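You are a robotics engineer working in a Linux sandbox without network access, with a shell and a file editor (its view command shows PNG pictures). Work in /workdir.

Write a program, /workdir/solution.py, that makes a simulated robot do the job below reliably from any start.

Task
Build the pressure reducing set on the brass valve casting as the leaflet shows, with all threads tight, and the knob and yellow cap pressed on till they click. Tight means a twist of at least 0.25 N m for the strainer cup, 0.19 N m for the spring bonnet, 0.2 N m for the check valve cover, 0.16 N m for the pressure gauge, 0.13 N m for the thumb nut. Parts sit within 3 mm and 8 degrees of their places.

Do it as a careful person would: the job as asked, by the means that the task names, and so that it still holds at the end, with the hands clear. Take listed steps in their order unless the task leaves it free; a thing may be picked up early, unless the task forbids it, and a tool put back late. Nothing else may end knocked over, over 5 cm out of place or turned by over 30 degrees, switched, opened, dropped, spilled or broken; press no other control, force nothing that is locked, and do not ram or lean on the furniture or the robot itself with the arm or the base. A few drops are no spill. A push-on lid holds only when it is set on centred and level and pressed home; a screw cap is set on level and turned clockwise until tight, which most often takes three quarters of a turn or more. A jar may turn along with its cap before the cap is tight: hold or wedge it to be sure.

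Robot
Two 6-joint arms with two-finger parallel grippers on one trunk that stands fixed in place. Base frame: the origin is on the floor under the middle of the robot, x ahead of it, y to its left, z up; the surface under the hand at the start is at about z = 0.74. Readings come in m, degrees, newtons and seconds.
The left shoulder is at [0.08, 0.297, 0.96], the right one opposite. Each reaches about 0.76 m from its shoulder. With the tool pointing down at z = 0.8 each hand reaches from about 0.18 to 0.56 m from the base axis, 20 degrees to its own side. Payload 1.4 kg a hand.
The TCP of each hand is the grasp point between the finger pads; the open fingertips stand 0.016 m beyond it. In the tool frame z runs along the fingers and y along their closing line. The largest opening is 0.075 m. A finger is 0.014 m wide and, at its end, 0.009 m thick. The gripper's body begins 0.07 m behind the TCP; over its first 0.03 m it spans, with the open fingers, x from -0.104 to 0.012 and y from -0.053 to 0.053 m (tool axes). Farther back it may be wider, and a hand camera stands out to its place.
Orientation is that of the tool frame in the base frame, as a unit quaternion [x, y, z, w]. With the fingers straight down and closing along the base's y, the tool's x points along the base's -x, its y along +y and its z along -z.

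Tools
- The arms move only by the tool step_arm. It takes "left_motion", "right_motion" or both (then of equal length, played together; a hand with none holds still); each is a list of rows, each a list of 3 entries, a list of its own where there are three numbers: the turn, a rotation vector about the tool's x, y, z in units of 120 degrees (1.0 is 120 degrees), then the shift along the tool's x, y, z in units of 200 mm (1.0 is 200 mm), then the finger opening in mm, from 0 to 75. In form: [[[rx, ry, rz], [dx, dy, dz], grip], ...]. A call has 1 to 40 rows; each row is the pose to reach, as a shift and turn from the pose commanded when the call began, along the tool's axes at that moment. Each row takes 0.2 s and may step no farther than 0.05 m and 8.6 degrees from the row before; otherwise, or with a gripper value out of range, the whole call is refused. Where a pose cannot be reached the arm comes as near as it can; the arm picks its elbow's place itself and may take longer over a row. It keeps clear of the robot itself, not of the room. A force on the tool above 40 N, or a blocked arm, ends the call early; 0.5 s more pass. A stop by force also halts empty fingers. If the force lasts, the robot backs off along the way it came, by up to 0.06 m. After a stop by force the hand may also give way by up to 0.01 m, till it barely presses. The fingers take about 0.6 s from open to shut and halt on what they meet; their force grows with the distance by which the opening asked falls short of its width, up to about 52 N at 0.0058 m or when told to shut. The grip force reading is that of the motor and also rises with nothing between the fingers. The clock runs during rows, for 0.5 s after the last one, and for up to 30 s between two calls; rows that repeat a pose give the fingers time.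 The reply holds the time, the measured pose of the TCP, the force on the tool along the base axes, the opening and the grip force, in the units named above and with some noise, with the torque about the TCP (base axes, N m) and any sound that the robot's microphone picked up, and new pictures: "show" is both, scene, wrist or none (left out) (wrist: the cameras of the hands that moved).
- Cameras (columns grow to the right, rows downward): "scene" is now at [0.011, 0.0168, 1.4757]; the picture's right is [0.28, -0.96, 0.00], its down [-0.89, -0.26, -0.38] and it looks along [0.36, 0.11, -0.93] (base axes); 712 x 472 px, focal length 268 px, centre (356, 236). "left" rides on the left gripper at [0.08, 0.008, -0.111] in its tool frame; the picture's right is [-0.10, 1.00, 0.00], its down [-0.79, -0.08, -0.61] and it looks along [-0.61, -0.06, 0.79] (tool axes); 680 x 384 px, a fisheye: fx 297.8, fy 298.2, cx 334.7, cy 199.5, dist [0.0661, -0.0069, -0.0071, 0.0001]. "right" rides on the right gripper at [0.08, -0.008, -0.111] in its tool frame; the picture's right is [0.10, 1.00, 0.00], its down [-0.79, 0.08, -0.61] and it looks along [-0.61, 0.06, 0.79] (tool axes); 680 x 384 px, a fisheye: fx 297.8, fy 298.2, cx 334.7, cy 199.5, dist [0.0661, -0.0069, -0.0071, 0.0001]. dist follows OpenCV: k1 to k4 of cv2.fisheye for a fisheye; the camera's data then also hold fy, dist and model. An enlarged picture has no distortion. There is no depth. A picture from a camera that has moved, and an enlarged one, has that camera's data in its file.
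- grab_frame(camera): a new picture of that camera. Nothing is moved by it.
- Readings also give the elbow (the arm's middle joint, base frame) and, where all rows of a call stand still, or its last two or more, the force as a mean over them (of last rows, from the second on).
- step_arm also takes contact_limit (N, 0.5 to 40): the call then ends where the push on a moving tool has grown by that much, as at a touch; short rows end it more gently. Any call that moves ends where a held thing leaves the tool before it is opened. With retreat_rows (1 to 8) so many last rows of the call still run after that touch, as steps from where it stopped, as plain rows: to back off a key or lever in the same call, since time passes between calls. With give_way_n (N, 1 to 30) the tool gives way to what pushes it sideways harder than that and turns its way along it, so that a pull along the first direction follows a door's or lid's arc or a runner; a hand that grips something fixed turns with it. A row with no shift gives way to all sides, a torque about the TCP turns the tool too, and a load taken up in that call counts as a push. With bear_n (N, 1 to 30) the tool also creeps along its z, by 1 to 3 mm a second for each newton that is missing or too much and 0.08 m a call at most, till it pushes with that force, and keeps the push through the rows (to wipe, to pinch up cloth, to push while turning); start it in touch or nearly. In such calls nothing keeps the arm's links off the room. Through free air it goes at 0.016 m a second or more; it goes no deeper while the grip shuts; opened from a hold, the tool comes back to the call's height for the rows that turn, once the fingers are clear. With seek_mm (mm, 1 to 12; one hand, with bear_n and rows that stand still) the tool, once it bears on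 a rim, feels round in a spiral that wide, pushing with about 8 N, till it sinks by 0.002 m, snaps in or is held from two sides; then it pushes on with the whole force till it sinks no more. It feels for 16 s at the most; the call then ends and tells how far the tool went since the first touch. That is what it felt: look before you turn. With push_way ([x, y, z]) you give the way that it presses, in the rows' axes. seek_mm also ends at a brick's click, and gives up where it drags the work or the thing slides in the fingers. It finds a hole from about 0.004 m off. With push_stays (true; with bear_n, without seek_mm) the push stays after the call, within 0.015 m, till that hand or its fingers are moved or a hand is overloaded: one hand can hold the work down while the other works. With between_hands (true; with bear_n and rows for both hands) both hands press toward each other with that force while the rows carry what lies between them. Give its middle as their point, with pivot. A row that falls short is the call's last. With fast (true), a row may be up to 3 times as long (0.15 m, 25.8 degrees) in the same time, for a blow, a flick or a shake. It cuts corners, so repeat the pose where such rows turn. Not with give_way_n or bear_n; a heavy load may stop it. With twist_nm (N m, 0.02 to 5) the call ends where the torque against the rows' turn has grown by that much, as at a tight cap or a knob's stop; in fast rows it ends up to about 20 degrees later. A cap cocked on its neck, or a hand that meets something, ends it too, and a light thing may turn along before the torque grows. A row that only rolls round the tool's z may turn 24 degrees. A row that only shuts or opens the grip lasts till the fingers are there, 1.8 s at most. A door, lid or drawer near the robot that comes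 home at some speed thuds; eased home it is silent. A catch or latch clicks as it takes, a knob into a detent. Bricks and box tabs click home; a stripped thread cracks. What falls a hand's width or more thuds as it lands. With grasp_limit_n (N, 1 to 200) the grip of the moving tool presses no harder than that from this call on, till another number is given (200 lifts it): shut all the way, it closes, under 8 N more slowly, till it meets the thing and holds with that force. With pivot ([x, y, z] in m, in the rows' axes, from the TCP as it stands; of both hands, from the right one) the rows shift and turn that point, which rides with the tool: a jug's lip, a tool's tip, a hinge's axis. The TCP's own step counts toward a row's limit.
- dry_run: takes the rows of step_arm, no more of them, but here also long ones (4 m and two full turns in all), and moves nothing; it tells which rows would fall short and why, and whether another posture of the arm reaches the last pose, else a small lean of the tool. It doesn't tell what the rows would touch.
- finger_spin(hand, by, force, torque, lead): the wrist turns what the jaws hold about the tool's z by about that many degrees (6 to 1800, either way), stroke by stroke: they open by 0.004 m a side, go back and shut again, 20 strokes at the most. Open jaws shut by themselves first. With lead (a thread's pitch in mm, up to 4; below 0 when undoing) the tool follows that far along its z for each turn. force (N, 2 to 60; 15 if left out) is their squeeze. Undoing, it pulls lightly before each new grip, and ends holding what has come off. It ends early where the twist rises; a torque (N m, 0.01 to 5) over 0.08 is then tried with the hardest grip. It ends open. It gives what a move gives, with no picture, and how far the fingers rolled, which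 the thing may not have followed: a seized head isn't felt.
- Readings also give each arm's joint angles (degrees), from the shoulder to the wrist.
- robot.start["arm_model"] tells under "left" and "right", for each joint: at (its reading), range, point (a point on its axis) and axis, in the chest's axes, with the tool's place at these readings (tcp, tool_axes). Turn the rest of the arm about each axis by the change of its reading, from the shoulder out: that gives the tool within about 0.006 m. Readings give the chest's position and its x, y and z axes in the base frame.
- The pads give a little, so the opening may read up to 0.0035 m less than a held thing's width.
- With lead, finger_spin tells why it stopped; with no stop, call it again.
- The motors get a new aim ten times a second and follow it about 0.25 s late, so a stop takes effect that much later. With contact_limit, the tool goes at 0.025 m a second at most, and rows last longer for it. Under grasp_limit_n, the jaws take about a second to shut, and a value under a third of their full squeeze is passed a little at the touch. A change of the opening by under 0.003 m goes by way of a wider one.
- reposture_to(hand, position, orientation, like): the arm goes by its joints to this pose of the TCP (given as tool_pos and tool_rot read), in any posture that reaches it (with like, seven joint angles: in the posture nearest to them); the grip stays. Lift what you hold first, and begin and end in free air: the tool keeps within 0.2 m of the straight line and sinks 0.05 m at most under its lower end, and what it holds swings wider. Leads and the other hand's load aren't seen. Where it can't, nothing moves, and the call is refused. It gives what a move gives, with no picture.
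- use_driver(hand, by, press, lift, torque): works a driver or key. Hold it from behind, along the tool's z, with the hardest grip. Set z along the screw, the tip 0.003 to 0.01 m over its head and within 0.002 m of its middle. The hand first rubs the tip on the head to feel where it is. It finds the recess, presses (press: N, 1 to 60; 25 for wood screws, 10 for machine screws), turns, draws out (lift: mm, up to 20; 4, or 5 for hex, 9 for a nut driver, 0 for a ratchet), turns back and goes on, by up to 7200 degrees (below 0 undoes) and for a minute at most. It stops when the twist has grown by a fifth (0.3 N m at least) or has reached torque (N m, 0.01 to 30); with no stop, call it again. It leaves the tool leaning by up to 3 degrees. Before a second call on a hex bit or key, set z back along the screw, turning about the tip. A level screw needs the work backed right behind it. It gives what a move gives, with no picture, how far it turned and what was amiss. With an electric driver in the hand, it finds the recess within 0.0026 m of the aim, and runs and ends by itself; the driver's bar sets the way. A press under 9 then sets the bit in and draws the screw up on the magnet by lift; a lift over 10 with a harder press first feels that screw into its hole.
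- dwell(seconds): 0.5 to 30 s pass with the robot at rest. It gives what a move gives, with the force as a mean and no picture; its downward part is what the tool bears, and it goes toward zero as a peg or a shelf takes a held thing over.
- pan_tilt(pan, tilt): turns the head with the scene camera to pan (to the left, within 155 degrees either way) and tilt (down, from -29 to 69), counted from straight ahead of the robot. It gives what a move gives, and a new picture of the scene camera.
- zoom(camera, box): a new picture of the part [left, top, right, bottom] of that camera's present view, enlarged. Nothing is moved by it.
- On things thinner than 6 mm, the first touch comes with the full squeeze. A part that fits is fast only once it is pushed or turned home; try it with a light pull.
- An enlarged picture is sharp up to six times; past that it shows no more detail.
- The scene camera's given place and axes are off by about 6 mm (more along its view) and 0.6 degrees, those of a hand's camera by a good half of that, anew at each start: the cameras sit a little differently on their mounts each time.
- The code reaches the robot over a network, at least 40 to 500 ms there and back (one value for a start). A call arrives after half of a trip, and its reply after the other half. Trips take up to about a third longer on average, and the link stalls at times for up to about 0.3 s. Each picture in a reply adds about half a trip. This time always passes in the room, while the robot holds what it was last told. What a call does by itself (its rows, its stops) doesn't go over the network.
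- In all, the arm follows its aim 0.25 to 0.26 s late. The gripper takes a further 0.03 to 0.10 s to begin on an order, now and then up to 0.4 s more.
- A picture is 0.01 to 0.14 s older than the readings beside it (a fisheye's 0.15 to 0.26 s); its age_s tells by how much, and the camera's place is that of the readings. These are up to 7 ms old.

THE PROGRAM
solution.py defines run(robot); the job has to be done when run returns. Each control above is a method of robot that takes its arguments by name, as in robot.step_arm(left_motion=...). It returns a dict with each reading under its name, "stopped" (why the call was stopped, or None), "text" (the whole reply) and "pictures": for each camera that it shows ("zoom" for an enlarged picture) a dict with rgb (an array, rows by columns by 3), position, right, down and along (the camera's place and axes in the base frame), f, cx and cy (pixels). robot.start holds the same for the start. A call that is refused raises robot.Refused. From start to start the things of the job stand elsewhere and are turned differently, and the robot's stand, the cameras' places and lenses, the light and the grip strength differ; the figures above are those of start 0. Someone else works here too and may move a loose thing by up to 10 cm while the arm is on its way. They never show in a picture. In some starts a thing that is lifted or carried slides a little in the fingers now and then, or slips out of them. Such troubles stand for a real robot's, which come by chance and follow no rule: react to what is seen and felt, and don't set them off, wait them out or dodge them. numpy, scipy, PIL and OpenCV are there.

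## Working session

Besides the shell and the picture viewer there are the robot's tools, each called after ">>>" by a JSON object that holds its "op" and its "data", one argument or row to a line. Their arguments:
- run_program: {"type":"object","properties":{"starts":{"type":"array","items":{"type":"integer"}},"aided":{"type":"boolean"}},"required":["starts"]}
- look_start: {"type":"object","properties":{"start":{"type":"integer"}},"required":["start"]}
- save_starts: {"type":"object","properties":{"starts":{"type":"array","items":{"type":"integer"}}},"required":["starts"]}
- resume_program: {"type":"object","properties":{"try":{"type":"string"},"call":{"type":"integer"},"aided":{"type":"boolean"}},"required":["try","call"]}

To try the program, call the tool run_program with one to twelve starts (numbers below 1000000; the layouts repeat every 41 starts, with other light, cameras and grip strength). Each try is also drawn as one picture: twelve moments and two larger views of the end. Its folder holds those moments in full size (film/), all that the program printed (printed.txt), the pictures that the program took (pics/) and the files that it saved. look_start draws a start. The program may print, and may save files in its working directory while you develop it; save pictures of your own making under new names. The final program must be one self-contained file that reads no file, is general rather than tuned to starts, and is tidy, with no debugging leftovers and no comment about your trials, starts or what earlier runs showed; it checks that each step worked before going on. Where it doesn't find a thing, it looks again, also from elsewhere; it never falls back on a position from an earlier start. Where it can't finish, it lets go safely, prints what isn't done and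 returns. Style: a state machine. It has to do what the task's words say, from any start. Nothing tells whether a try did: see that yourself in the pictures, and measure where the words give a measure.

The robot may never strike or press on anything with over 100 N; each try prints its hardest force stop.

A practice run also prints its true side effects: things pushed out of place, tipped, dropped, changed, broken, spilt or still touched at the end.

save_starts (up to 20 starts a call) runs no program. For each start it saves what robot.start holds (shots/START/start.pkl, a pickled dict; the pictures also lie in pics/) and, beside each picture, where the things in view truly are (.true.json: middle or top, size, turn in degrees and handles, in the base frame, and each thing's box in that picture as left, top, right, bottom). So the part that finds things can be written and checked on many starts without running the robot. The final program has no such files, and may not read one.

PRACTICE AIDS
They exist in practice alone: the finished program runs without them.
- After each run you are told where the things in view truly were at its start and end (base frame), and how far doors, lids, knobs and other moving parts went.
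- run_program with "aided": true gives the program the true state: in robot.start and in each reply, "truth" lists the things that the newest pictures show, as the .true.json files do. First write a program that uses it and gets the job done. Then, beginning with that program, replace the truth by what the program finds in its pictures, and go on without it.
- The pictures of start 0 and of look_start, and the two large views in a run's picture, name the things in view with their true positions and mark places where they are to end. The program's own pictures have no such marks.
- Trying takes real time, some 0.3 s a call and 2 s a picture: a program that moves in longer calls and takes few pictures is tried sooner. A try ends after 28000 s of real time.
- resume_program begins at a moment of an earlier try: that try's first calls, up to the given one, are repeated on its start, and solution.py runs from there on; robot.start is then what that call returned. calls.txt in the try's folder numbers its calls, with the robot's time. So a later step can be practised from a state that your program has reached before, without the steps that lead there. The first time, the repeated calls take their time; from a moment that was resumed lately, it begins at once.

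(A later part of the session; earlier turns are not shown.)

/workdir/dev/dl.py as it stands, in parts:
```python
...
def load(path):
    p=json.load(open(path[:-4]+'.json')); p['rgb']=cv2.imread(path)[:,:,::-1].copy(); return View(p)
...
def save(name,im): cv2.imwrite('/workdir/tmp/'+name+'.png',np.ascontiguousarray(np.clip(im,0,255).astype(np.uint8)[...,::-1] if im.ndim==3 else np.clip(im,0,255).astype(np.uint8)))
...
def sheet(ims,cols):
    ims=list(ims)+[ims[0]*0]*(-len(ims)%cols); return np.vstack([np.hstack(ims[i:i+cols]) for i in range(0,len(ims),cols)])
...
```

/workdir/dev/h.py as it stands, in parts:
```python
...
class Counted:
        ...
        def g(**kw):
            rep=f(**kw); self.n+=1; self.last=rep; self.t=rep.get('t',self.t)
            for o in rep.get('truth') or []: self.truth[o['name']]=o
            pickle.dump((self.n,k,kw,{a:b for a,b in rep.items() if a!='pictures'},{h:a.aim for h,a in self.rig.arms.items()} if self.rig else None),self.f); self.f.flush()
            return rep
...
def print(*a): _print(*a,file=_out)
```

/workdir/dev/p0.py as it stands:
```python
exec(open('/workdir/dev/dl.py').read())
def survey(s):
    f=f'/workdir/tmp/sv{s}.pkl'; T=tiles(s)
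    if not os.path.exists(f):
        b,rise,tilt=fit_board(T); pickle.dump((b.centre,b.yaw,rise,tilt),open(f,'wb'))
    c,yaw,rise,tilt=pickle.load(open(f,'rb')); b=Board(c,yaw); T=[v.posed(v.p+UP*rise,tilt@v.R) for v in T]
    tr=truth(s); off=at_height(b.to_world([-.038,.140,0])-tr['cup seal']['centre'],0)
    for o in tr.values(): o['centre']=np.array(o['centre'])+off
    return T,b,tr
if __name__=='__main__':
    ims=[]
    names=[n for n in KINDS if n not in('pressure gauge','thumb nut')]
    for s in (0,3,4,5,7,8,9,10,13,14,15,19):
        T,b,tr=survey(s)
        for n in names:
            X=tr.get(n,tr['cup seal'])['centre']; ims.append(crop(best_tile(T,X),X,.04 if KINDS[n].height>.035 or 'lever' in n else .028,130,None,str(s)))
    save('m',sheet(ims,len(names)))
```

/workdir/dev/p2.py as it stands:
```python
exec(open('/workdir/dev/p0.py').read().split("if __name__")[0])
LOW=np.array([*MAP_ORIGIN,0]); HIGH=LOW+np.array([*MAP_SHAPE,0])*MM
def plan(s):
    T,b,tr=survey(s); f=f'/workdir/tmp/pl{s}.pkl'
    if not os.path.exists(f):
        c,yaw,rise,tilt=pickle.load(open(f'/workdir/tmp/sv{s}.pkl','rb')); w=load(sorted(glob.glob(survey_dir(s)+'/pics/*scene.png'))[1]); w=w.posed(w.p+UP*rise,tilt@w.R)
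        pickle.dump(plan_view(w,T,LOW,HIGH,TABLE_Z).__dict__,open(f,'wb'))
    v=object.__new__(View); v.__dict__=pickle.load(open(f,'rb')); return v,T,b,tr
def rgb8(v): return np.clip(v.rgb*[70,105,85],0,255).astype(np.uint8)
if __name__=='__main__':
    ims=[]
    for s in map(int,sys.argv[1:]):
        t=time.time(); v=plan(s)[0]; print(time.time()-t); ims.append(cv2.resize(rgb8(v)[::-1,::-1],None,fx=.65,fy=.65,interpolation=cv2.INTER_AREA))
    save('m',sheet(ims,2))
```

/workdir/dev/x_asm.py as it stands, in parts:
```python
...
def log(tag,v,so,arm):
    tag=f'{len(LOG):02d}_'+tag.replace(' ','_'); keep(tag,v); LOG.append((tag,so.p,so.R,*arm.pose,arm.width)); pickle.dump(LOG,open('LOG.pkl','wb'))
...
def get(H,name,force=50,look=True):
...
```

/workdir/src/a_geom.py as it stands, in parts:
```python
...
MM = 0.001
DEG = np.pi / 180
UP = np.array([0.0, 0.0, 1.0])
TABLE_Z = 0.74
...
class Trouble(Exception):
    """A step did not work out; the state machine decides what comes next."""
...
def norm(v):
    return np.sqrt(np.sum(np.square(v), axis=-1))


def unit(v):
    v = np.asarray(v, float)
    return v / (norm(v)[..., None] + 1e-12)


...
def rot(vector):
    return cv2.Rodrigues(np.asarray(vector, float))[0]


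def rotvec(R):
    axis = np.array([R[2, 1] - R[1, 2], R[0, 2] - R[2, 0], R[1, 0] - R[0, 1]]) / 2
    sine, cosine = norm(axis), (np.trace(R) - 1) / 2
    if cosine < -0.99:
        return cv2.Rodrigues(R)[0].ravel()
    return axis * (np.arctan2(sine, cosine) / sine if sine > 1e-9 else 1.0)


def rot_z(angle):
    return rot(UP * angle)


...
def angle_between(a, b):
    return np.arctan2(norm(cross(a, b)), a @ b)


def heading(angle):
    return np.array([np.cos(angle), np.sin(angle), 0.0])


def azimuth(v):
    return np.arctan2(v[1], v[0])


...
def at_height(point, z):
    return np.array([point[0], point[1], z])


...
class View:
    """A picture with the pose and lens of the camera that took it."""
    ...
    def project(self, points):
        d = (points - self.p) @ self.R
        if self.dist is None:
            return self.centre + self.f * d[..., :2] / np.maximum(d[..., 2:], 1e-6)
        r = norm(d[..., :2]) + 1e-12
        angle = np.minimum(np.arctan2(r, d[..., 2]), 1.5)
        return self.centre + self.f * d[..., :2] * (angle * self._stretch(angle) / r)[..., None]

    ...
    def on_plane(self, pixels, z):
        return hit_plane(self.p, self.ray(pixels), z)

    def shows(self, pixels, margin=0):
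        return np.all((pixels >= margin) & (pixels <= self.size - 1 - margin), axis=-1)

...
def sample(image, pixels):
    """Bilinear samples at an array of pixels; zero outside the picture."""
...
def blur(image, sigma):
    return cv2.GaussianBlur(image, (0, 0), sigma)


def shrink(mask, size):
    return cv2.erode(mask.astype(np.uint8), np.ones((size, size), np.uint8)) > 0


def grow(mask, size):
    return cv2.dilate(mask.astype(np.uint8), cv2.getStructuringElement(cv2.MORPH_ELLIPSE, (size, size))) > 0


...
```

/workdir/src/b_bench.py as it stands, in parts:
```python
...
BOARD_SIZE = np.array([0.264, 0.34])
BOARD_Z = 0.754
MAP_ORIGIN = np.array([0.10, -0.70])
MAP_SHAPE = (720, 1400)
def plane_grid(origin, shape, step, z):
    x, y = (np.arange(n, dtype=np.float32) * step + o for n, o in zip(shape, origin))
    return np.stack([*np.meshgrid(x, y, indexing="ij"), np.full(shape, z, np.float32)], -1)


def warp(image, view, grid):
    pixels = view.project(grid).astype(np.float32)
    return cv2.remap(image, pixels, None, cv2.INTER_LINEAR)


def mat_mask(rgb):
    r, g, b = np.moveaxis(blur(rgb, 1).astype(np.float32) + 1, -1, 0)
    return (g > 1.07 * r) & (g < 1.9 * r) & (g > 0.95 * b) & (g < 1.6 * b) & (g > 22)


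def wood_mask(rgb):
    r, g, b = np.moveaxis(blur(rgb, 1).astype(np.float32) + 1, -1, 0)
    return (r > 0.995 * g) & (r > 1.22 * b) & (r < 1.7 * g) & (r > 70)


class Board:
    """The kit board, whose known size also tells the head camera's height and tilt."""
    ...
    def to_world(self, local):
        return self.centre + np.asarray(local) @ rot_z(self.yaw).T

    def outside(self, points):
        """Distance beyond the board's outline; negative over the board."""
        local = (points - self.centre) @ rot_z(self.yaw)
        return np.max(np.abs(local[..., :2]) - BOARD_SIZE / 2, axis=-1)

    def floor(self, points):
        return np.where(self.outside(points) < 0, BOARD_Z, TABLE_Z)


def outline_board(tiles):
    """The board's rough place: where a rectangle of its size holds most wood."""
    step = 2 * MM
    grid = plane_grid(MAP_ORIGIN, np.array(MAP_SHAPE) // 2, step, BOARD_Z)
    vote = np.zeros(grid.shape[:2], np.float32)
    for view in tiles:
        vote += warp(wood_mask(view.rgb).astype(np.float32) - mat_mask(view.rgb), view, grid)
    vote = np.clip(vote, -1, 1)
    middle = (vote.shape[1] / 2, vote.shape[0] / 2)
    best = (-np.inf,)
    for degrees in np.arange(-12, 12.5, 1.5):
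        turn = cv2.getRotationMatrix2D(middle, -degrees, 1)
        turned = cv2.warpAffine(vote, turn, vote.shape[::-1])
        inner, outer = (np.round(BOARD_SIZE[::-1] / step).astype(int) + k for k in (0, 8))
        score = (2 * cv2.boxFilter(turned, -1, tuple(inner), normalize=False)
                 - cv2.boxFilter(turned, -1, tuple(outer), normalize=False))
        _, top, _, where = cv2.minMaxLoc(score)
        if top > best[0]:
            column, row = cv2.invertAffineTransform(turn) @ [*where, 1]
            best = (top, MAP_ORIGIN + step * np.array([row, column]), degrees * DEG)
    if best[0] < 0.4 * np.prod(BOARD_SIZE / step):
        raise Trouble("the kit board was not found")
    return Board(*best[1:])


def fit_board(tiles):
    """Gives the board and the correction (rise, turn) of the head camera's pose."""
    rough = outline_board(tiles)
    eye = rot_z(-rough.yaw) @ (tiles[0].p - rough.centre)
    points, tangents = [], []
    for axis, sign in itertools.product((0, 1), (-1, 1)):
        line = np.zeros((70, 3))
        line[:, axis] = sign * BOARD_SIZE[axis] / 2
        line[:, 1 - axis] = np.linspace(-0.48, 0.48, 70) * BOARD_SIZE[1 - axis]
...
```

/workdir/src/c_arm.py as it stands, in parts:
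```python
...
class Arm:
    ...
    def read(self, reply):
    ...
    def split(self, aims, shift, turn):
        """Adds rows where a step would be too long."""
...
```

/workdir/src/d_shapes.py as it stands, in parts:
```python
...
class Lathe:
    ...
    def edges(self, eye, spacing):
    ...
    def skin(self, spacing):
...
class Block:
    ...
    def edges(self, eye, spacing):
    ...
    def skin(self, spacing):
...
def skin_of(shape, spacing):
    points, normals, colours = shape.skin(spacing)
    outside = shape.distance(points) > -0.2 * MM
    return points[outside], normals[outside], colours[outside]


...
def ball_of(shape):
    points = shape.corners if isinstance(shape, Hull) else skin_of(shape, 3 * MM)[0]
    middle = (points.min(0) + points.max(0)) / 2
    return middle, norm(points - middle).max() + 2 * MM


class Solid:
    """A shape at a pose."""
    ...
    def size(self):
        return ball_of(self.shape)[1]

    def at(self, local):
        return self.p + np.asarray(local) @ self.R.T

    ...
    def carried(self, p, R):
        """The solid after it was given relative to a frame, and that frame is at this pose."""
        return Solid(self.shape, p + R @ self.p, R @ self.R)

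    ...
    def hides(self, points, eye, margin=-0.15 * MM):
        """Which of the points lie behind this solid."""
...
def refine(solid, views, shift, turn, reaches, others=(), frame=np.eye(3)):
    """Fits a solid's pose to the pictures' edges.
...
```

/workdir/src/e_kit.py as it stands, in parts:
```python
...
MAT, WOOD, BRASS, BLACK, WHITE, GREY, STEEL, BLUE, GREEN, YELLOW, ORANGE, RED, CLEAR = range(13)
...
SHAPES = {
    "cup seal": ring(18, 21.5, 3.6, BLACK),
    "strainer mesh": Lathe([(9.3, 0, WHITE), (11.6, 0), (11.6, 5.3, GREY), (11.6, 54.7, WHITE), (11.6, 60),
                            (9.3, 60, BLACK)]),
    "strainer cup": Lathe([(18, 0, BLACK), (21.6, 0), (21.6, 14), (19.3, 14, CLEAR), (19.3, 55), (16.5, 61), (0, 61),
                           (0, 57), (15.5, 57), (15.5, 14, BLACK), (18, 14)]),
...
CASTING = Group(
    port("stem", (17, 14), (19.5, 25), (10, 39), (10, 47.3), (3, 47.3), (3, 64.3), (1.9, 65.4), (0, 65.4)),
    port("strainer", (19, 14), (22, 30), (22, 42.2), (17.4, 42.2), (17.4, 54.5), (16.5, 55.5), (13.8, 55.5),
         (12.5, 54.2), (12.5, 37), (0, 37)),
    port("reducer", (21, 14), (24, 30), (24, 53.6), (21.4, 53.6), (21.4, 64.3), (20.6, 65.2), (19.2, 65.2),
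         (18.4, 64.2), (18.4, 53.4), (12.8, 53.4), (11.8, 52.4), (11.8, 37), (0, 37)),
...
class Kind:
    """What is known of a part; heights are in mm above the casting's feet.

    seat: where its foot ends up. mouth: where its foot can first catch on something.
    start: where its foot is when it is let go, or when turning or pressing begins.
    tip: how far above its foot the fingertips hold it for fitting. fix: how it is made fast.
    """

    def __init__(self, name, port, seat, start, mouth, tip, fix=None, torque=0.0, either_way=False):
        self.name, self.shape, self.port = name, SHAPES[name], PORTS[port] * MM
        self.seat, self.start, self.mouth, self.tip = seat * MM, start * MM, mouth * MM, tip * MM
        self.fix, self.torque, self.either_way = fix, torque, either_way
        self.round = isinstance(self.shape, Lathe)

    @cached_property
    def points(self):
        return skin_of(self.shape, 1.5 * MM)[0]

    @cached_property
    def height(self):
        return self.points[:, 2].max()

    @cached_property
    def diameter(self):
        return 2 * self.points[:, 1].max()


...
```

View /workdir/tmp/m.png

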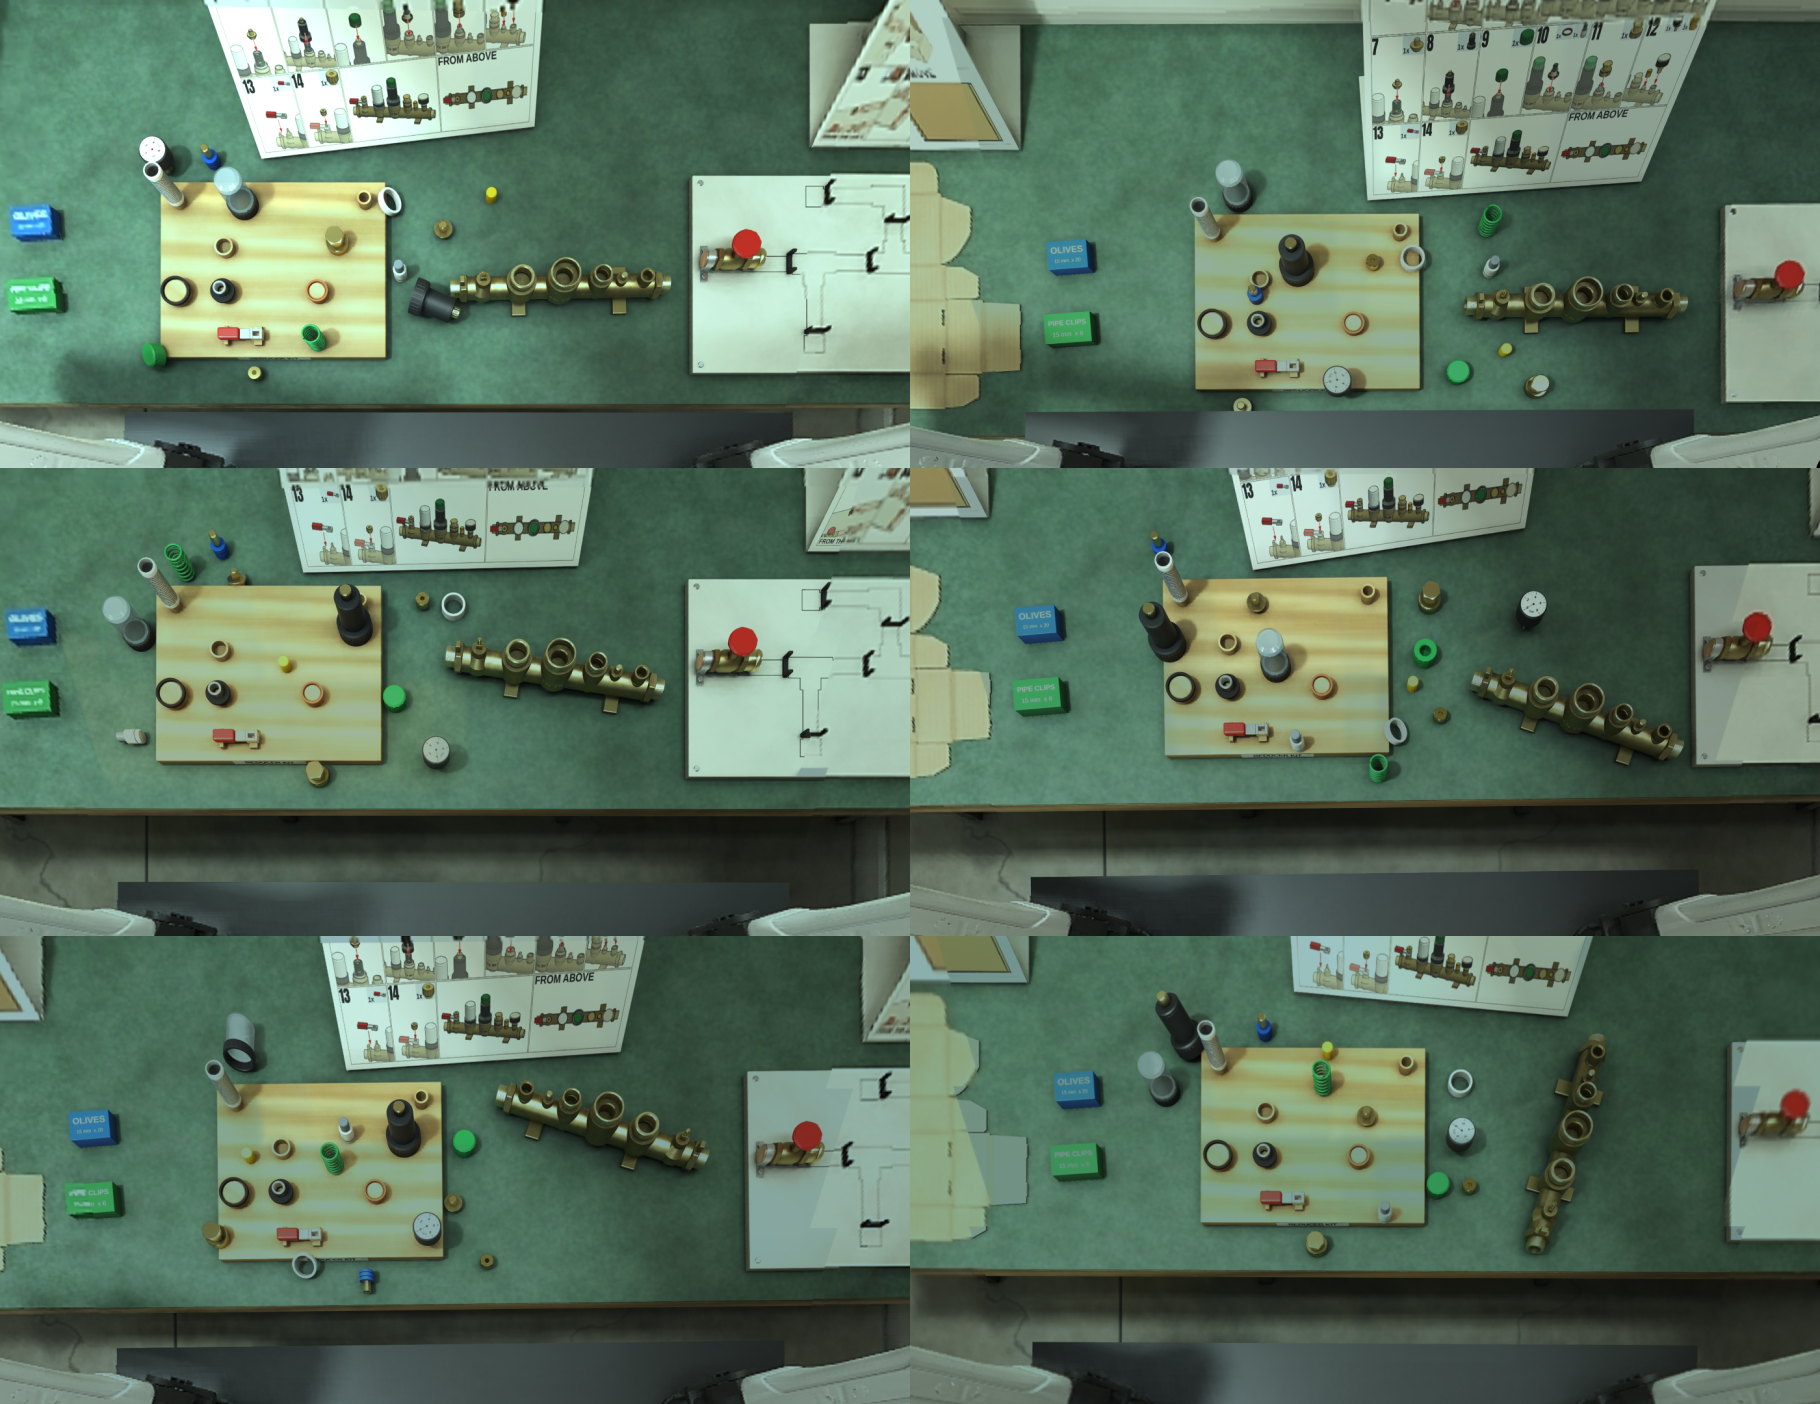

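```bash
cd /workdir && rm -f tmp/pl*.pkl tmp/m.png && python3 - <<'E'
import re
s=open('src/b_bench.py').read()
a=s.index('def outline_board'); b=s.index('def fit_board')
s=s[:a]+'''def match_pattern(vote, origin, step, boxes, degrees):
    """Where a pattern of weighted boxes fits a map of votes best: the share met, the place and the yaw."""
    reach = max(norm(np.abs(np.array(box[:2])).max(0)) for box in boxes)
    grid = plane_grid([-step * int(reach / step)] * 2, [2 * int(reach / step) + 1] * 2, step, 0)
    best = (-np.inf,)
    for yaw in np.asarray(degrees) * DEG:
        local = (grid @ rot_z(yaw))[..., :2]
        pattern = sum(weight * np.all((local > low) & (local < high), -1) for low, high, weight in boxes)
        score = cv2.filter2D(vote, -1, (pattern / np.abs(pattern).sum()).astype(np.float32),
                             borderType=cv2.BORDER_CONSTANT)
        _, top, _, (column, row) = cv2.minMaxLoc(score)
        if top > best[0]:
            best = (top, origin[:2] + step * np.array([row, column]), yaw)
    return best


def outline_board(tiles):
    """The board's rough place: where a rectangle of its size holds most wood."""
    step, half = 2 * MM, BOARD_SIZE / 2
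    grid = plane_grid(MAP_ORIGIN, np.array(MAP_SHAPE) // 2, step, BOARD_Z)
    vote = sum(warp(wood_mask(view.rgb).astype(np.float32) - mat_mask(view.rgb), view, grid) for view in tiles)
    share, centre, yaw = match_pattern(np.clip(vote, -1, 1), MAP_ORIGIN, step,
                                       [(-half, half, 2), (-half - 8 * MM, half + 8 * MM, -1)], np.arange(-12, 13, 1.5))
    if share < 0.4:
        raise Trouble("the kit board was not found")
    return Board(centre, yaw)


'''+s[b:]
s=s.replace('''    def floor(self, points):''','''    def to_local(self, points):
        return (points - self.centre) @ rot_z(self.yaw)

    def floor(self, points):''').replace('''        local = (points - self.centre) @ rot_z(self.yaw)
        return np.max(np.abs(local[..., :2]) - BOARD_SIZE / 2, axis=-1)''','''        return np.max(np.abs(self.to_local(points)[..., :2]) - BOARD_SIZE / 2, axis=-1)''')
open('src/b_bench.py','w').write(s)
E
cat > src/i_find.py <<'E'


# ---------------------------------------------------------------- telling things by colour and outline

MAT_MIDDLE, MAT_REACH = np.array([0.43, 0, TABLE_Z]), np.array([0.23, 0.5, 1])
DIRECTIONS, EDGE_WORTH = 8, 2.5


def mat_colour(view):
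    pixels = np.stack(np.meshgrid(*[np.arange(0, n, 4) for n in view.size]), -1)
    mat = mat_mask(view.rgb)[::4, ::4] & np.all(np.abs(view.on_plane(pixels, TABLE_Z) - MAT_MIDDLE) < MAT_REACH, -1)
    if mat.sum() < 30:
        raise Trouble("the bench mat is not in view")
    return np.median(view.rgb[::4, ::4][mat], 0).astype(np.float32) + 6


def plan_view(wide, tiles, low, high, z):
    """Pictures from one camera joined into a view straight down, with a pixel to the mm at height z.

    Its colours are given in units of the mat's colour; they are zero where nothing is seen.
    """
    grid = plane_grid(low, np.rint((high - low)[:2] / MM).astype(int), MM, z)
    base = warp(wide.rgb.astype(np.float32) + 6, wide, grid)
    base[~shrink(base[..., 0] > 5.9, 3)] = 0
    total, weight = base.copy(), np.ones(grid.shape[:2], np.float32)
    for tile in tiles:
        corners = (tile.on_plane(tile.size * np.array([[0, 0], [0, 1], [1, 0], [1, 1]]), z) - low)[:, :2] / MM
        part = tuple(slice(max(int(a), 0), max(int(b), 0)) for a, b in zip(corners.min(0), corners.max(0)))
        if min(weight[part].shape) < 20:
            continue
        feather = cv2.distanceTransform(np.pad(np.ones(tile.size[::-1] - 6, np.uint8), 3), cv2.DIST_L1, 3)
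        image = warp(np.dstack([blur(tile.rgb.astype(np.float32) + 6, 0.7), np.minimum(feather, 40)]), tile, grid[part])
        image, inside = image[..., :3], image[..., 3]
        own, other = image[inside > 0][::7], base[part][inside > 0][::7]
        sound = (np.maximum(own, other).max(-1) < 245) & (np.minimum(own, other).min(-1) > 30)
        if sound.sum() > 100:
            gain = np.median(other[sound] / own[sound], 0)
            trust = inside ** 2 * min(gain.mean(), 1.5) ** 4
            total[part] += image * gain * trust[..., None]
            weight[part] += trust
    cy, cx = (wide.p - low)[:2] / MM
    return View(dict(rgb=total / weight[..., None] / mat_colour(wide), position=wide.p, right=[0, 1, 0],
                     down=[1, 0, 0], along=-UP, f=(wide.p[2] - z) / MM, cx=cx, cy=cy))


def hues(rgb):
    """Redness, blueness and lightness, on log scales."""
    return np.log(rgb + 1e-3) @ np.float32([[1, 0, 0.3], [-1, -1, 0.5], [0, 1, 0.2]])


@lru_cache(maxsize=None)
def aspect(shape, distance, polar, around):
    """What an eye sees of a shape: skin points with their colours and areas, and edges with their tangents."""
    solid = Solid(shape)
    eye = solid.middle + distance * (np.sin(polar) * heading(around) + np.cos(polar) * UP)
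    spacing = np.clip(solid.size / 14, 1.2 * MM, 3 * MM)
    points, normals, colours = solid.skin(spacing)
    facing = np.sum(normals * unit(eye - points), 1)
    seen = facing > 0.15
    seen[seen] = ~solid.hides(points[seen], eye)
    rims, tangents = solid.edges(eye, spacing)
    worth = np.r_[facing[seen] * (spacing / MM) ** 2, np.full(len(rims), EDGE_WORTH * spacing / MM)]
    return np.r_[points[seen], rims], colours[seen], tangents, worth.astype(np.float32)


def seen_from(solid, eye):
    """The solid's aspect in the base frame."""
    sight = (eye - solid.middle) @ solid.R
    polar, around, turn = angle_between(sight, UP), azimuth(sight), solid.R
    if isinstance(solid.shape, Lathe):
        polar, around, turn = round(polar / 0.1) * 0.1, 0, turn @ rot_z(around)
    else:
        polar, around = round(polar / 0.2) * 0.2, round(around / 0.3) * 0.3
    points, colours, tangents, worth = aspect(solid.shape, 0.75 if norm(sight) > 0.35 else 0.18, polar, around)
    return solid.p + points @ turn.T, colours, tangents @ turn.T, worth
E
cat > dev/p3.py <<'E'
"""colour samples from upright parts"""
exec(open('/workdir/dev/p2.py').read().split("if __name__")[0])
FIX={'strainer mesh':(100,140,10),'cup seal':(-38,140,10),'diaphragm':(-38,70,10),'fibre washer':(-38,-70,10)}
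def true_solids(s,T,b,tr):
    out={}
    for n,o in tr.items():
        if n=='valve casting': so=Solid(CASTING,at_height(o['centre'],.74),rot_z(o['yaw']*DEG))
        elif n=='stop lever': so=Solid(SHAPES[n],b.to_world([-.102,.020,.006]),rot_z(b.yaw+90*DEG))
        elif n in FIX: so=Solid(SHAPES[n],b.to_world(np.array(FIX[n])*MM))
        elif o['tilt']<2: so=Solid(SHAPES[n],at_height(o['centre'],o['foot_top_z'][0]))
        else: continue
        V=[v for v in T if v.shows(v.project(so.middle),-so.size*2000)]
        so,sh=refine(so,V,[.003,.003,1e-5],[0,0,.02 if n in('valve casting','stop lever') else 0],[4,3,2,1,.6]); out[n]=so
    return out
if __name__=='__main__':
    S={c:[] for c in range(13)}
    for s in range(20):
        v,T,b,tr=plan(s); so=true_solids(s,T,b,tr); H=hues(v.rgb); cover=np.zeros(H.shape[:2],np.uint8)
        pickle.dump({n:(x.p,x.R) for n,x in so.items()},open(f'/workdir/tmp/so{s}.pkl','wb'))
        for n,x in so.items():
            P,C,_,W=seen_from(x,v.p); P=P[:len(C)]; W=W[:len(C)]; ok=P[:,0]>0.2
            for m,y in so.items():
                if m!=n: ok&=~y.hides(P,v.p)
            h=sample(H,v.project(P))
            for c in set(C):
                k=ok&(C==c)
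                if k.any(): S[c].append(np.c_[h[k],W[k]/W[k].sum()*(2 if n=='valve casting' else 1)*min(1,W[k].sum()/150)])
            cv2.fillConvexPoly(cover,cv2.convexHull(v.project(P).astype(np.int32)),1)
        for n,o in tr.items():
            if n not in so: cv2.circle(cover,tuple(map(int,v.project(o['centre']))),int(500*norm(np.array(o['size']))),1,-1)
        cover=grow(cover,5); G=plane_grid(LOW,MAP_SHAPE,MM,.74); L=b.to_local(G); GB=v.p+(G-v.p)*((v.p[2]-BOARD_Z)/(v.p[2]-.74)); out=b.outside(GB)
        mat=~cover&(out>2*MM)&(b.outside(G)>2*MM)&(np.abs(L[...,0]+.02)<.17)&(L[...,1]<.3)&(L[...,1]>-.6)&(G[...,0]>.2)
        wood=~cover&(out<-1*MM); near=grow(cover,25)
        for c,m in ((MAT,mat),(WOOD,wood)):
            for mm in (m,m&near):
                h=H[mm]; h=h[np.random.choice(len(h),2000)]; S[c].append(np.c_[h,np.full(2000,1/2000)])
    pickle.dump({c:np.concatenate(x) for c,x in S.items()},open('/workdir/tmp/samples.pkl','wb'))
E
time python3 dev/p3.py && cat > dev/p4.py <<'E'
exec(open('/workdir/dev/dl.py').read())
NAMES='MAT WOOD BRASS BLACK WHITE GREY STEEL BLUE GREEN YELLOW ORANGE RED CLEAR'.split()
def show(S):
    ims=[]
    for c,x in S.items():
        pan=[]
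        for a,b,ra,rb in ((0,1,(-1.6,2.2),(-1.8,1.8)),(0,2,(-1.6,2.2),(-2.2,1.8))):
            h=np.histogram2d(x[:,b],x[:,a],110,(rb,ra),weights=x[:,3])[0]; h=np.log1p(h/h.sum()*3000); im=np.repeat((h/h.max()*255).astype(np.uint8)[::-1,:,None],3,2)
            im[:,int(110*1.6/3.8),0]=120; im[109-int(-rb[0]/(rb[1]-rb[0])*110),:,0]=120; pan.append(cv2.resize(im,None,fx=2,fy=2))
        im=np.vstack(pan); cv2.putText(im,NAMES[c],(2,14),0,.5,(255,255,0)); ims.append(im)
    save('m',sheet(ims,7))
if __name__=='__main__': show(pickle.load(open('/workdir/tmp/samples.pkl','rb')))
E
python3 dev/p4.py
```

```text
Traceback (most recent call last):
  File "/workdir/dev/p3.py", line 2, in <module>
    exec(open('/workdir/dev/p2.py').read().split("if __name__")[0])
    ~~~~^^^^^^^^^^^^^^^^^^^^^^^^^^^^^^^^^^^^^^^^^^^^^^^^^^^^^^^^^^^
  File "<string>", line 1
    exec(open('/workdir/dev/p0.py').read().split("
                                                 ^
SyntaxError: unterminated string literal (detected at line 1)

real	0m0.078s
user	0m0.066s
sys	0m0.012s
python3.13: can't open file '/workdir/dev/p4.py': [Errno 2] No such file or directory
```

View /workdir/tmp/m.png

```text
The path /workdir/tmp/m.png does not exist. Please provide a valid path.
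```

```bash
cd /workdir && cat >> dev/dl.py <<'E'
def use(n): exec(compile(open(f'/workdir/dev/{n}.py').read().split("\nif __name__")[0],n,'exec'),globals())
E
sed -i '1s/.*/exec(open("\/workdir\/dev\/dl.py").read()); use("p0")/' dev/p2.py; sed -i '2s/.*/exec(open("\/workdir\/dev\/dl.py").read()); use("p2")/' dev/p3.py
cat > dev/p4.py <<'E'
exec(open('/workdir/dev/dl.py').read())
NAMES='MAT WOOD BRASS BLACK WHITE GREY STEEL BLUE GREEN YELLOW ORANGE RED CLEAR'.split()
def show(S):
    ims=[]
    for c,x in S.items():
        pan=[]
        for a,b,ra,rb in ((0,1,(-1.6,2.2),(-1.8,1.8)),(0,2,(-1.6,2.2),(-2.2,1.8))):
            h=np.histogram2d(x[:,b],x[:,a],110,(rb,ra),weights=x[:,3])[0]; h=np.log1p(h/h.sum()*3000); im=np.repeat((h/h.max()*255).astype(np.uint8)[::-1,:,None],3,2)
            im[:,int(110*1.6/3.8),0]=120; im[109-int(-rb[0]/(rb[1]-rb[0])*110),:,0]=120; pan.append(cv2.resize(im,None,fx=2,fy=2))
        im=np.vstack(pan); cv2.putText(im,NAMES[c],(2,14),0,.5,(255,255,0)); ims.append(im)
    save('m',sheet(ims,7))
if __name__=='__main__': show(pickle.load(open('/workdir/tmp/samples.pkl','rb')))
E
time python3 dev/p3.py && python3 dev/p4.py
```

```text
real	2m45.352s
user	2m38.186s
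sys	0m2.570s
```

View /workdir/tmp/m.png

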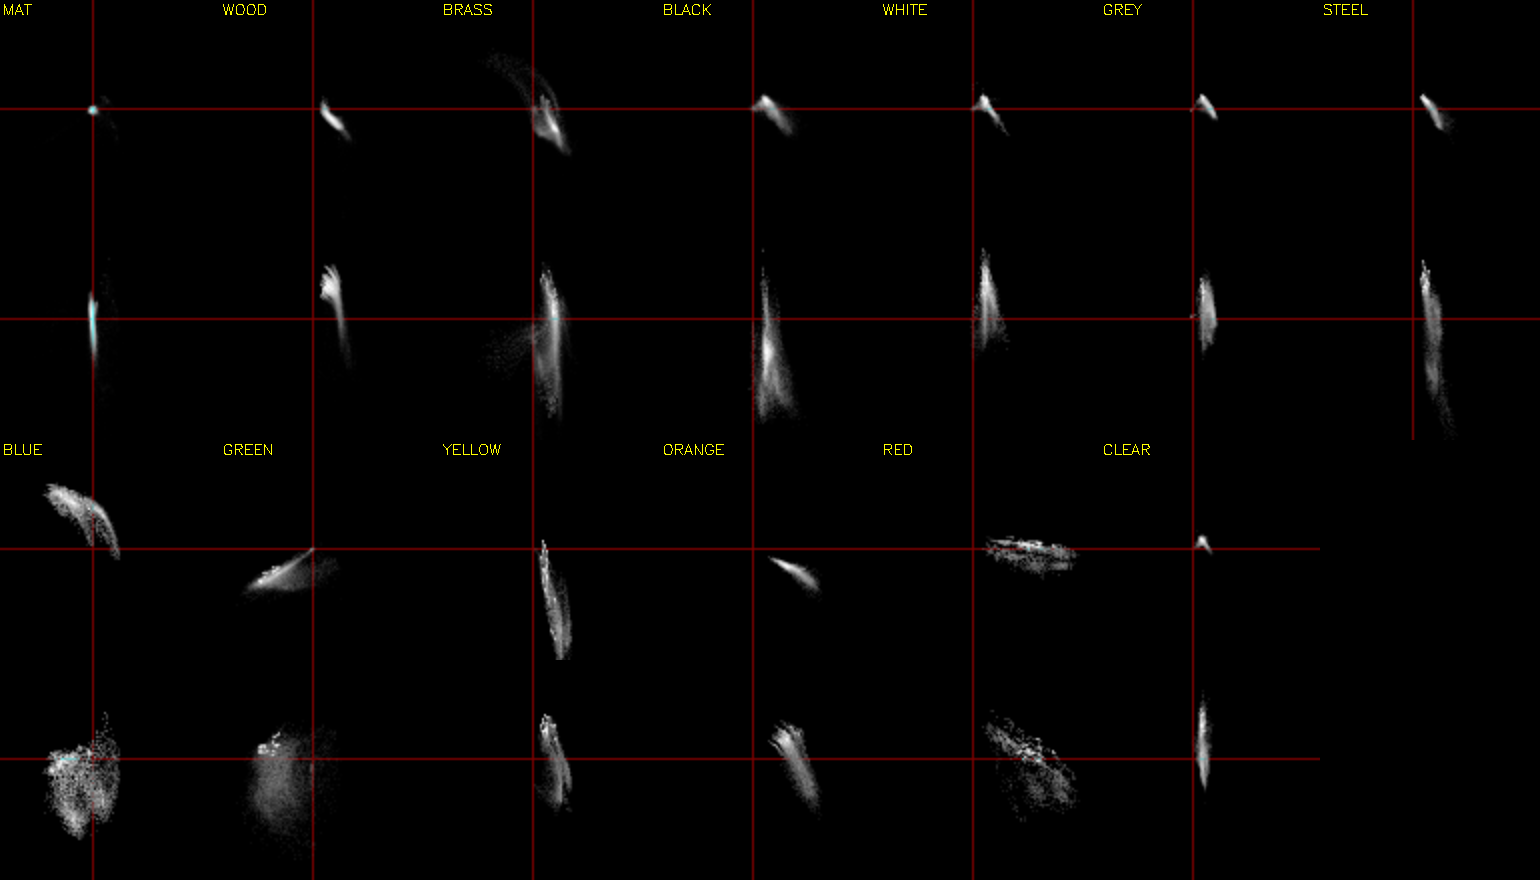

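```bash
cd /workdir && cat >> dev/p4.py <<'E'
E
cat > dev/p5.py <<'E'
exec(open('/workdir/dev/dl.py').read()); use('p4')
def gmm(x,w,K,seed):
    r=np.random.default_rng(seed); mu=x[r.choice(len(x),K,p=w)]; sd=np.tile(np.sqrt(w@(x-w@x)**2),(K,1)); pi=np.ones(K)/K
    for it in range(60):
        d=pi*np.exp(-.5*(((x[:,None]-mu)/sd)**2).sum(-1))/sd.prod(1)/15.75; tot=d.sum(1)+0.01; g=d/tot[:,None]*w[:,None]; n=g.sum(0)+1e-9
        mu=g.T@x/n[:,None]; sd=np.sqrt(np.maximum(g.T@x**2/n[:,None]-mu**2,0)+np.array([.02,.02,.08])**2); pi=n/n.sum()
    return w@np.log(tot),pi,mu,np.sqrt(sd**2+np.array([.035,.035,.12])**2)
def table(S):
    out='PALETTE = {\n'
    for c,x in S.items():
        x=x[np.random.default_rng(0).choice(len(x),8000,p=x[:,3]/x[:,3].sum())]; w=np.ones(len(x))/len(x)
        K={MAT:2,WOOD:4,BRASS:4,CLEAR:2,RED:2,ORANGE:2,GREY:2}.get(c,3)
        _,pi,mu,sd=max((gmm(x[:,:3],w,K,k) for k in range(4)),key=lambda t:t[0])
        rows=['('+', '.join(str(int(round(v*100))) for v in (pi[k],*mu[k],*sd[k]))+')' for k in np.argsort(-pi)]
        head=f'    {NAMES[c]}: ['; out+=head+(',\n'+' '*len(head)).join(', '.join(rows[i:i+3]) for i in range(0,K,3))+'],\n'
    return out+'}\n'
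if __name__=='__main__': print(table(pickle.load(open('/workdir/tmp/samples.pkl','rb'))))
E
python3 dev/p5.py
```

```text
PALETTE = {
    MAT: [(80, -1, 0, 3, 5, 5, 22), (20, 2, -2, -33, 5, 5, 23)],
    WOOD: [(40, 32, -14, 61, 6, 5, 19), (28, 23, -4, 60, 5, 7, 18), (26, 41, -23, 52, 5, 5, 22),
           (7, 49, -28, -1, 5, 6, 26)],
    BRASS: [(44, 38, -30, 1, 5, 6, 32), (36, 31, -31, -66, 15, 18, 52), (13, 30, -17, 33, 5, 7, 25),
            (7, 22, 6, 65, 6, 11, 20)],
    BLACK: [(59, 24, 14, -58, 6, 6, 44), (29, 29, 3, -90, 12, 7, 49), (12, 48, -15, -99, 9, 10, 47)],
    WHITE: [(52, 21, 15, 66, 5, 6, 24), (30, 23, 6, 25, 7, 6, 34), (18, 35, -6, 27, 6, 6, 26)],
    GREY: [(56, 20, 16, 30, 5, 6, 32), (44, 31, 0, 12, 6, 7, 26)],
    STEEL: [(56, 22, 16, 63, 5, 6, 23), (25, 31, 5, -37, 6, 7, 55), (20, 43, -15, -27, 6, 9, 53)],
    BLUE: [(44, -31, 75, -54, 14, 10, 49), (29, 8, 51, -45, 16, 18, 44), (27, -57, 90, -32, 11, 9, 34)],
    GREEN: [(41, -82, -51, -26, 11, 7, 42), (30, -42, -39, -41, 18, 14, 44), (29, -64, -35, 18, 10, 6, 22)],
    YELLOW: [(46, 22, -33, 55, 5, 26, 19), (35, 49, -129, -32, 8, 28, 31), (19, 35, -104, 40, 6, 27, 27)],
    ORANGE: [(74, 60, -26, 31, 11, 6, 20), (26, 88, -44, -31, 11, 9, 27)],
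    RED: [(76, 93, 6, 15, 25, 8, 21), (24, 136, -14, -48, 24, 13, 25)],
    CLEAR: [(55, 16, 17, 57, 5, 5, 25), (45, 18, 12, -5, 6, 5, 25)],
}
```

```bash
cd /workdir && python3 dev/p5.py > tmp/pal.txt && python3 - <<'E'
s=open('src/i_find.py').read()
s=s.replace('''DIRECTIONS, EDGE_WORTH = 8, 2.5
''','''DIRECTIONS, EDGE_WORTH = 8, 2.5

# Each material's colours as (share, mean of the three hues, their spreads), in hundredths.
'''+open('tmp/pal.txt').read().rstrip()+'\n')
s+='''

def orientations(kind):
    """A coarse set of the ways in which a part can lie."""
    if not kind.round:
        return [rot_z(yaw * DEG) @ rot([roll * DEG, 0, 0]) for yaw in range(0, 360, 15) for roll in (0, 90, 180, 270)]
    tilts = {0: 1, 20: 6, 38: 10, 62: 10, 90: 16, 105: 16, 125: 12, 155: 6, 180: 1}
    return [rot(heading(2 * np.pi * k / count) * tilt * DEG) for tilt, count in tilts.items()
            for k in range(count) if tilt <= 90 or not kind.either_way]


class Sighting:
    """A solid as it fits a picture: its score, the score for what is in view, and how much is in view."""

    def __init__(self, solid, score, quality, shown):
        self.solid, self.score, self.quality, self.shown = solid, score, quality, shown


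class Evidence:
    """For each pixel of a plan view, how much speaks for each material and for an edge in each direction.

    The mat's own layer tells instead whether the pixel is seen and not yet explained.
    """

    SCALE = 40

    def __init__(self, view, board):
        self.view, self.board = view, board
        hue, pixels = hues(view.rgb) * 100, np.stack(np.meshgrid(*map(np.arange, view.size)), -1)
        odds = [sum(share * 630 / np.prod(row[3:], dtype=np.float32)
                    * np.exp(-0.5 * np.square((hue - np.float32(row[:3])) / np.float32(row[3:])) @ np.ones(3, np.float32))
                    for share, *row in rows) for rows in PALETTE.values()]
        self.beyond = np.minimum(*[board.outside(view.on_plane(pixels, z)) for z in (TABLE_Z, BOARD_Z)])
        rest = odds[MAT] * (self.beyond > -4 * MM) + odds[WOOD] * (self.beyond < 4 * MM) + 0.1 * sum(odds[2:]) + 0.2
        self.layers = np.zeros((*hue.shape[:2], len(odds) + DIRECTIONS), np.int8)
        for k, own in enumerate(odds):
            self.layers[..., k] = np.clip(np.log((own + 0.1) / rest), -1.5, 1.5) * self.SCALE
        image = blur(np.sqrt(90 * view.rgb), 0.6)
        across_x, across_y = (cv2.Sobel(image, -1, *order) / 8 for order in ((1, 0), (0, 1)))
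        slopes = [norm(across_y * np.float32(np.cos(a)) - across_x * np.float32(np.sin(a)))
                  for a in np.arange(DIRECTIONS) * np.pi / DIRECTIONS]
        steepest = np.max(slopes, 0) + 1e-3
        for k, slope in enumerate(slopes):
            self.layers[..., len(odds) + k] = (np.tanh(slope / 0.5) * (slope / steepest) ** 4 - 0.4) * self.SCALE
        self.layers[..., MAT] = 1
        self.blank(~shrink(np.pad(view.rgb[2:-2, 2:-2, 0] > 0, 2), 5))

    def blank(self, mask):
        self.layers[mask] = 0

    def claim(self, solid):
        """Takes a solid's outline out of the evidence."""
        mask = np.zeros(self.layers.shape[:2], np.uint8)
        for piece in solid.pieces():
            if isinstance(piece.shape, Hull):
                outline = cv2.convexHull(np.rint(self.view.project(piece.at(piece.shape.corners))).astype(np.int32))
                cv2.fillConvexPoly(mask, outline, 1)
            else:
                spots = np.rint(self.view.project(piece.skin(1.5 * MM)[0])).astype(int)
                spots = spots[self.view.shows(spots)]
                mask[spots[:, 1], spots[:, 0]] = 1
        self.blank(grow(mask, 5))

    def marks(self, solid):
        """The pixel, layer and worth of each point at which a solid is tested."""
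        points, colours, tangents, worth = seen_from(solid, self.view.p)
        pixels = self.view.project(points)
        along = self.view.project(points[len(colours):] + 1e-4 * tangents) - pixels[len(colours):]
        direction = np.rint(azimuth(along.T) / np.pi * DIRECTIONS).astype(int) % DIRECTIONS
        return np.rint(pixels).astype(int), np.r_[colours, len(PALETTE) + direction], worth

    def values(self, pixels, layers):
        pixels = np.clip(pixels, 0, self.view.size - 1)
        return self.layers[pixels[..., 1], pixels[..., 0], layers]

    def judge(self, solid):
        pixels, layers, worth = self.marks(solid)
        score, shown = self.values(pixels, layers) @ worth / self.SCALE, self.values(pixels, MAT) @ worth
        return Sighting(solid, score, score / (shown + 0.1 * worth.sum()), shown / worth.sum())

    def slide(self, solid, reach, step):
        """The best score of a solid as it slides over the picture, and where its middle then shows."""
        pixels, layers, worth = self.marks(solid)
        offsets = np.arange(-reach, reach + 1, step)
        shifts = np.stack(np.meshgrid(offsets, offsets), -1).reshape(-1, 2)
        strides = np.array([1, self.view.size[0]]) * self.layers.shape[2]
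        cells = (shifts @ strides)[:, None] + (np.clip(pixels, 0, self.view.size - 1) @ strides + layers)
        scores = self.layers.take(cells, mode="clip") @ worth / self.SCALE
        return scores.max(), self.view.project(solid.middle) + shifts[scores.argmax()]

    def rested(self, shape, R, pixel):
        """The shape at rest on the bench, with its middle showing at this pixel."""
        middle = ball_of(shape)[0]
        points = (skin_of(shape, 3 * MM)[0] - middle) @ R.T
        low = points[:, 2].min()
        points = points[points[:, 2] < low + BOARD_Z - TABLE_Z]
        heights = TABLE_Z - low + np.linspace(0, BOARD_Z - TABLE_Z, 15)
        middles = self.view.on_plane(pixel, heights[:, None])
        cloud = middles[:, None] + points
        sunk = np.max(np.minimum(BOARD_Z - cloud[..., 2], -self.board.outside(cloud)), 1)
        return Solid(shape, middles[np.argmax(sunk < np.where(heights < heights[-1], 1.5 * MM, 1))] - R @ middle, R)

    def climb(self, shape, R, pixel, axes):
        """Turns and shifts a shape in ever finer steps to where it fits best."""
        score, pixel = self.slide(self.rested(shape, R, pixel), 3, 1)
        for step in np.array([9, 9, 9, 4, 4, 2]) * DEG * min(1, 0.04 / ball_of(shape)[1]):
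            for axis, sign in itertools.product(axes, (-1, 1)):
                turned = rot(axis * sign * step) @ R
                other, where = self.slide(self.rested(shape, turned, pixel), 2, 1)
                if other > score:
                    score, pixel, R = other, where, turned
        return self.judge(self.rested(shape, R, pixel))

    def search(self, kind, pixel, turns, reach):
        """The best fit of a part near a pixel, beginning from these turns."""
        shape = kind.shape
        trials = [(*self.slide(self.rested(shape, R, pixel), reach, max(2, reach // 5)), R) for R in turns]
        trials.sort(key=lambda trial: -trial[0])
        axes, kept = np.eye(3)[:2] if kind.round else [UP], []
        for _, where, R in trials:
            if len(kept) < 3 and all(norm(rotvec(R @ other.T)) > 45 * DEG for other, _ in kept):
                kept.append((R, where))
        best = max((self.climb(shape, R, where, axes) for R, where in kept), key=lambda seen: seen.score)
        if kind.round:
            _, where = self.slide(self.rested(shape, np.eye(3), self.view.project(best.solid.middle)), 5, 1)
            upright = self.judge(self.rested(shape, np.eye(3), where))
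            if upright.score > best.score - 0.07 * abs(best.score):
                return upright
        return best

    def proposals(self, kind):
        """The few places that hold most of a part's colours."""
        shares = np.bincount(kind.colours, minlength=len(PALETTE)) / len(kind.colours)
        size = int(1.3 * ball_of(kind.shape)[1] / MM) | 1
        vote = sum(np.minimum(cv2.blur(np.maximum(self.layers[..., k], 0).astype(np.float32), (size, size))
                              / self.SCALE, 1.5 * share) for k, share in enumerate(shares) if share > 0.1)
        vote, floor = blur(vote, 2), max(0.08, 0.35 * vote.max())
        for _ in range(5):
            _, top, _, pixel = cv2.minMaxLoc(vote)
            if top < floor:
                break
            yield np.array(pixel, float)
            cv2.circle(vote, pixel, size, 0, -1)

    def find(self, kinds):
        """Finds those of the parts that are in view, the plainest first, and claims them."""
        def best(kind, pixel):
            seen = self.search(kind, pixel, orientations(kind), int(0.5 * ball_of(kind.shape)[1] / MM) + 2)
            return [seen, kind, pixel]

        def worth(entry):
            return entry[0].score * np.clip(entry[0].quality, 0, 1) ** 2

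        found, entries = {}, [best(kind, pixel) for kind in kinds for pixel in self.proposals(kind)]
        while entries:
            entries.sort(key=worth)
            seen, kind, pixel = entries.pop()
            now = self.judge(seen.solid)
            if kind.name in found or now.shown < 0.25 or now.quality < 0.15:
                continue
            if now.shown < seen.shown - 0.1:
                entries.append([now, kind, pixel])
                continue
            found[kind.name] = now
            self.claim(now.solid)
        return found

    def votes(self, layer, step=3):
        """A coarse map of a layer, with its origin on the table and its cell size."""
        vote = cv2.resize(layer.astype(np.float32), None, fx=1 / step, fy=1 / step, interpolation=cv2.INTER_AREA)
        return vote, np.full(2, (step - 1) / 2), step

    def find_casting(self):
        vote, origin, step = self.votes(np.sign(self.layers[..., BRASS]))
        share, (row, column), yaw = match_pattern(vote, origin * MM, step * MM, [([-0.16, -0.018], [0.16, 0.018], 1)],
                                                  range(0, 180, 3))
        fits = []
        for R in (rot_z(yaw), rot_z(yaw + np.pi)):
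            _, pixel = self.slide(self.rested(CASTING, R, np.array([column, row]) / MM), 24, 3)
            fits.append(self.climb(CASTING, R, pixel, [UP]))
        return max(fits, key=lambda seen: seen.score), min(f.score for f in fits)
'''
open('src/i_find.py','w').write(s)
s=open('src/d_shapes.py').read()
s=s.replace('''    def at(self, local):
        return self.p''','''    def pieces(self):
        if not isinstance(self.shape, Group):
            return [self]
        return [piece.carried(self.p, self.R) for piece in self.shape.pieces]

    def at(self, local):
        return self.p''')
open('src/d_shapes.py','w').write(s)
s=open('src/e_kit.py').read()
s=s.replace('''    @cached_property
    def height(self):''','''    @cached_property
    def colours(self):
        return skin_of(self.shape, 1.5 * MM)[2]

    @cached_property
    def height(self):''')
open('src/e_kit.py','w').write(s)
E
cat > dev/p6.py <<'E'
exec(open("/workdir/dev/dl.py").read()); use("p2")
if __name__=='__main__':
    ims=[]
    for s in map(int,sys.argv[1:]):
        v,T,b,tr=plan(s); t=time.time(); E=Evidence(v,b); print(time.time()-t)
        L=E.layers.astype(int)
        for ch in ((BRASS,BLACK,WHITE),(GREEN,CLEAR,YELLOW),(13,17,15)):
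            ims.append(np.clip(L[100:600,250:1150,ch]*4,0,255)[::-1,::-1])
    save('m',np.hstack([np.vstack(ims[:3]),np.vstack(ims[3:])]))
E
rm -f tmp/m.png; python3 dev/p6.py 0 19
```

```text
4.285084962844849
3.6295926570892334
```

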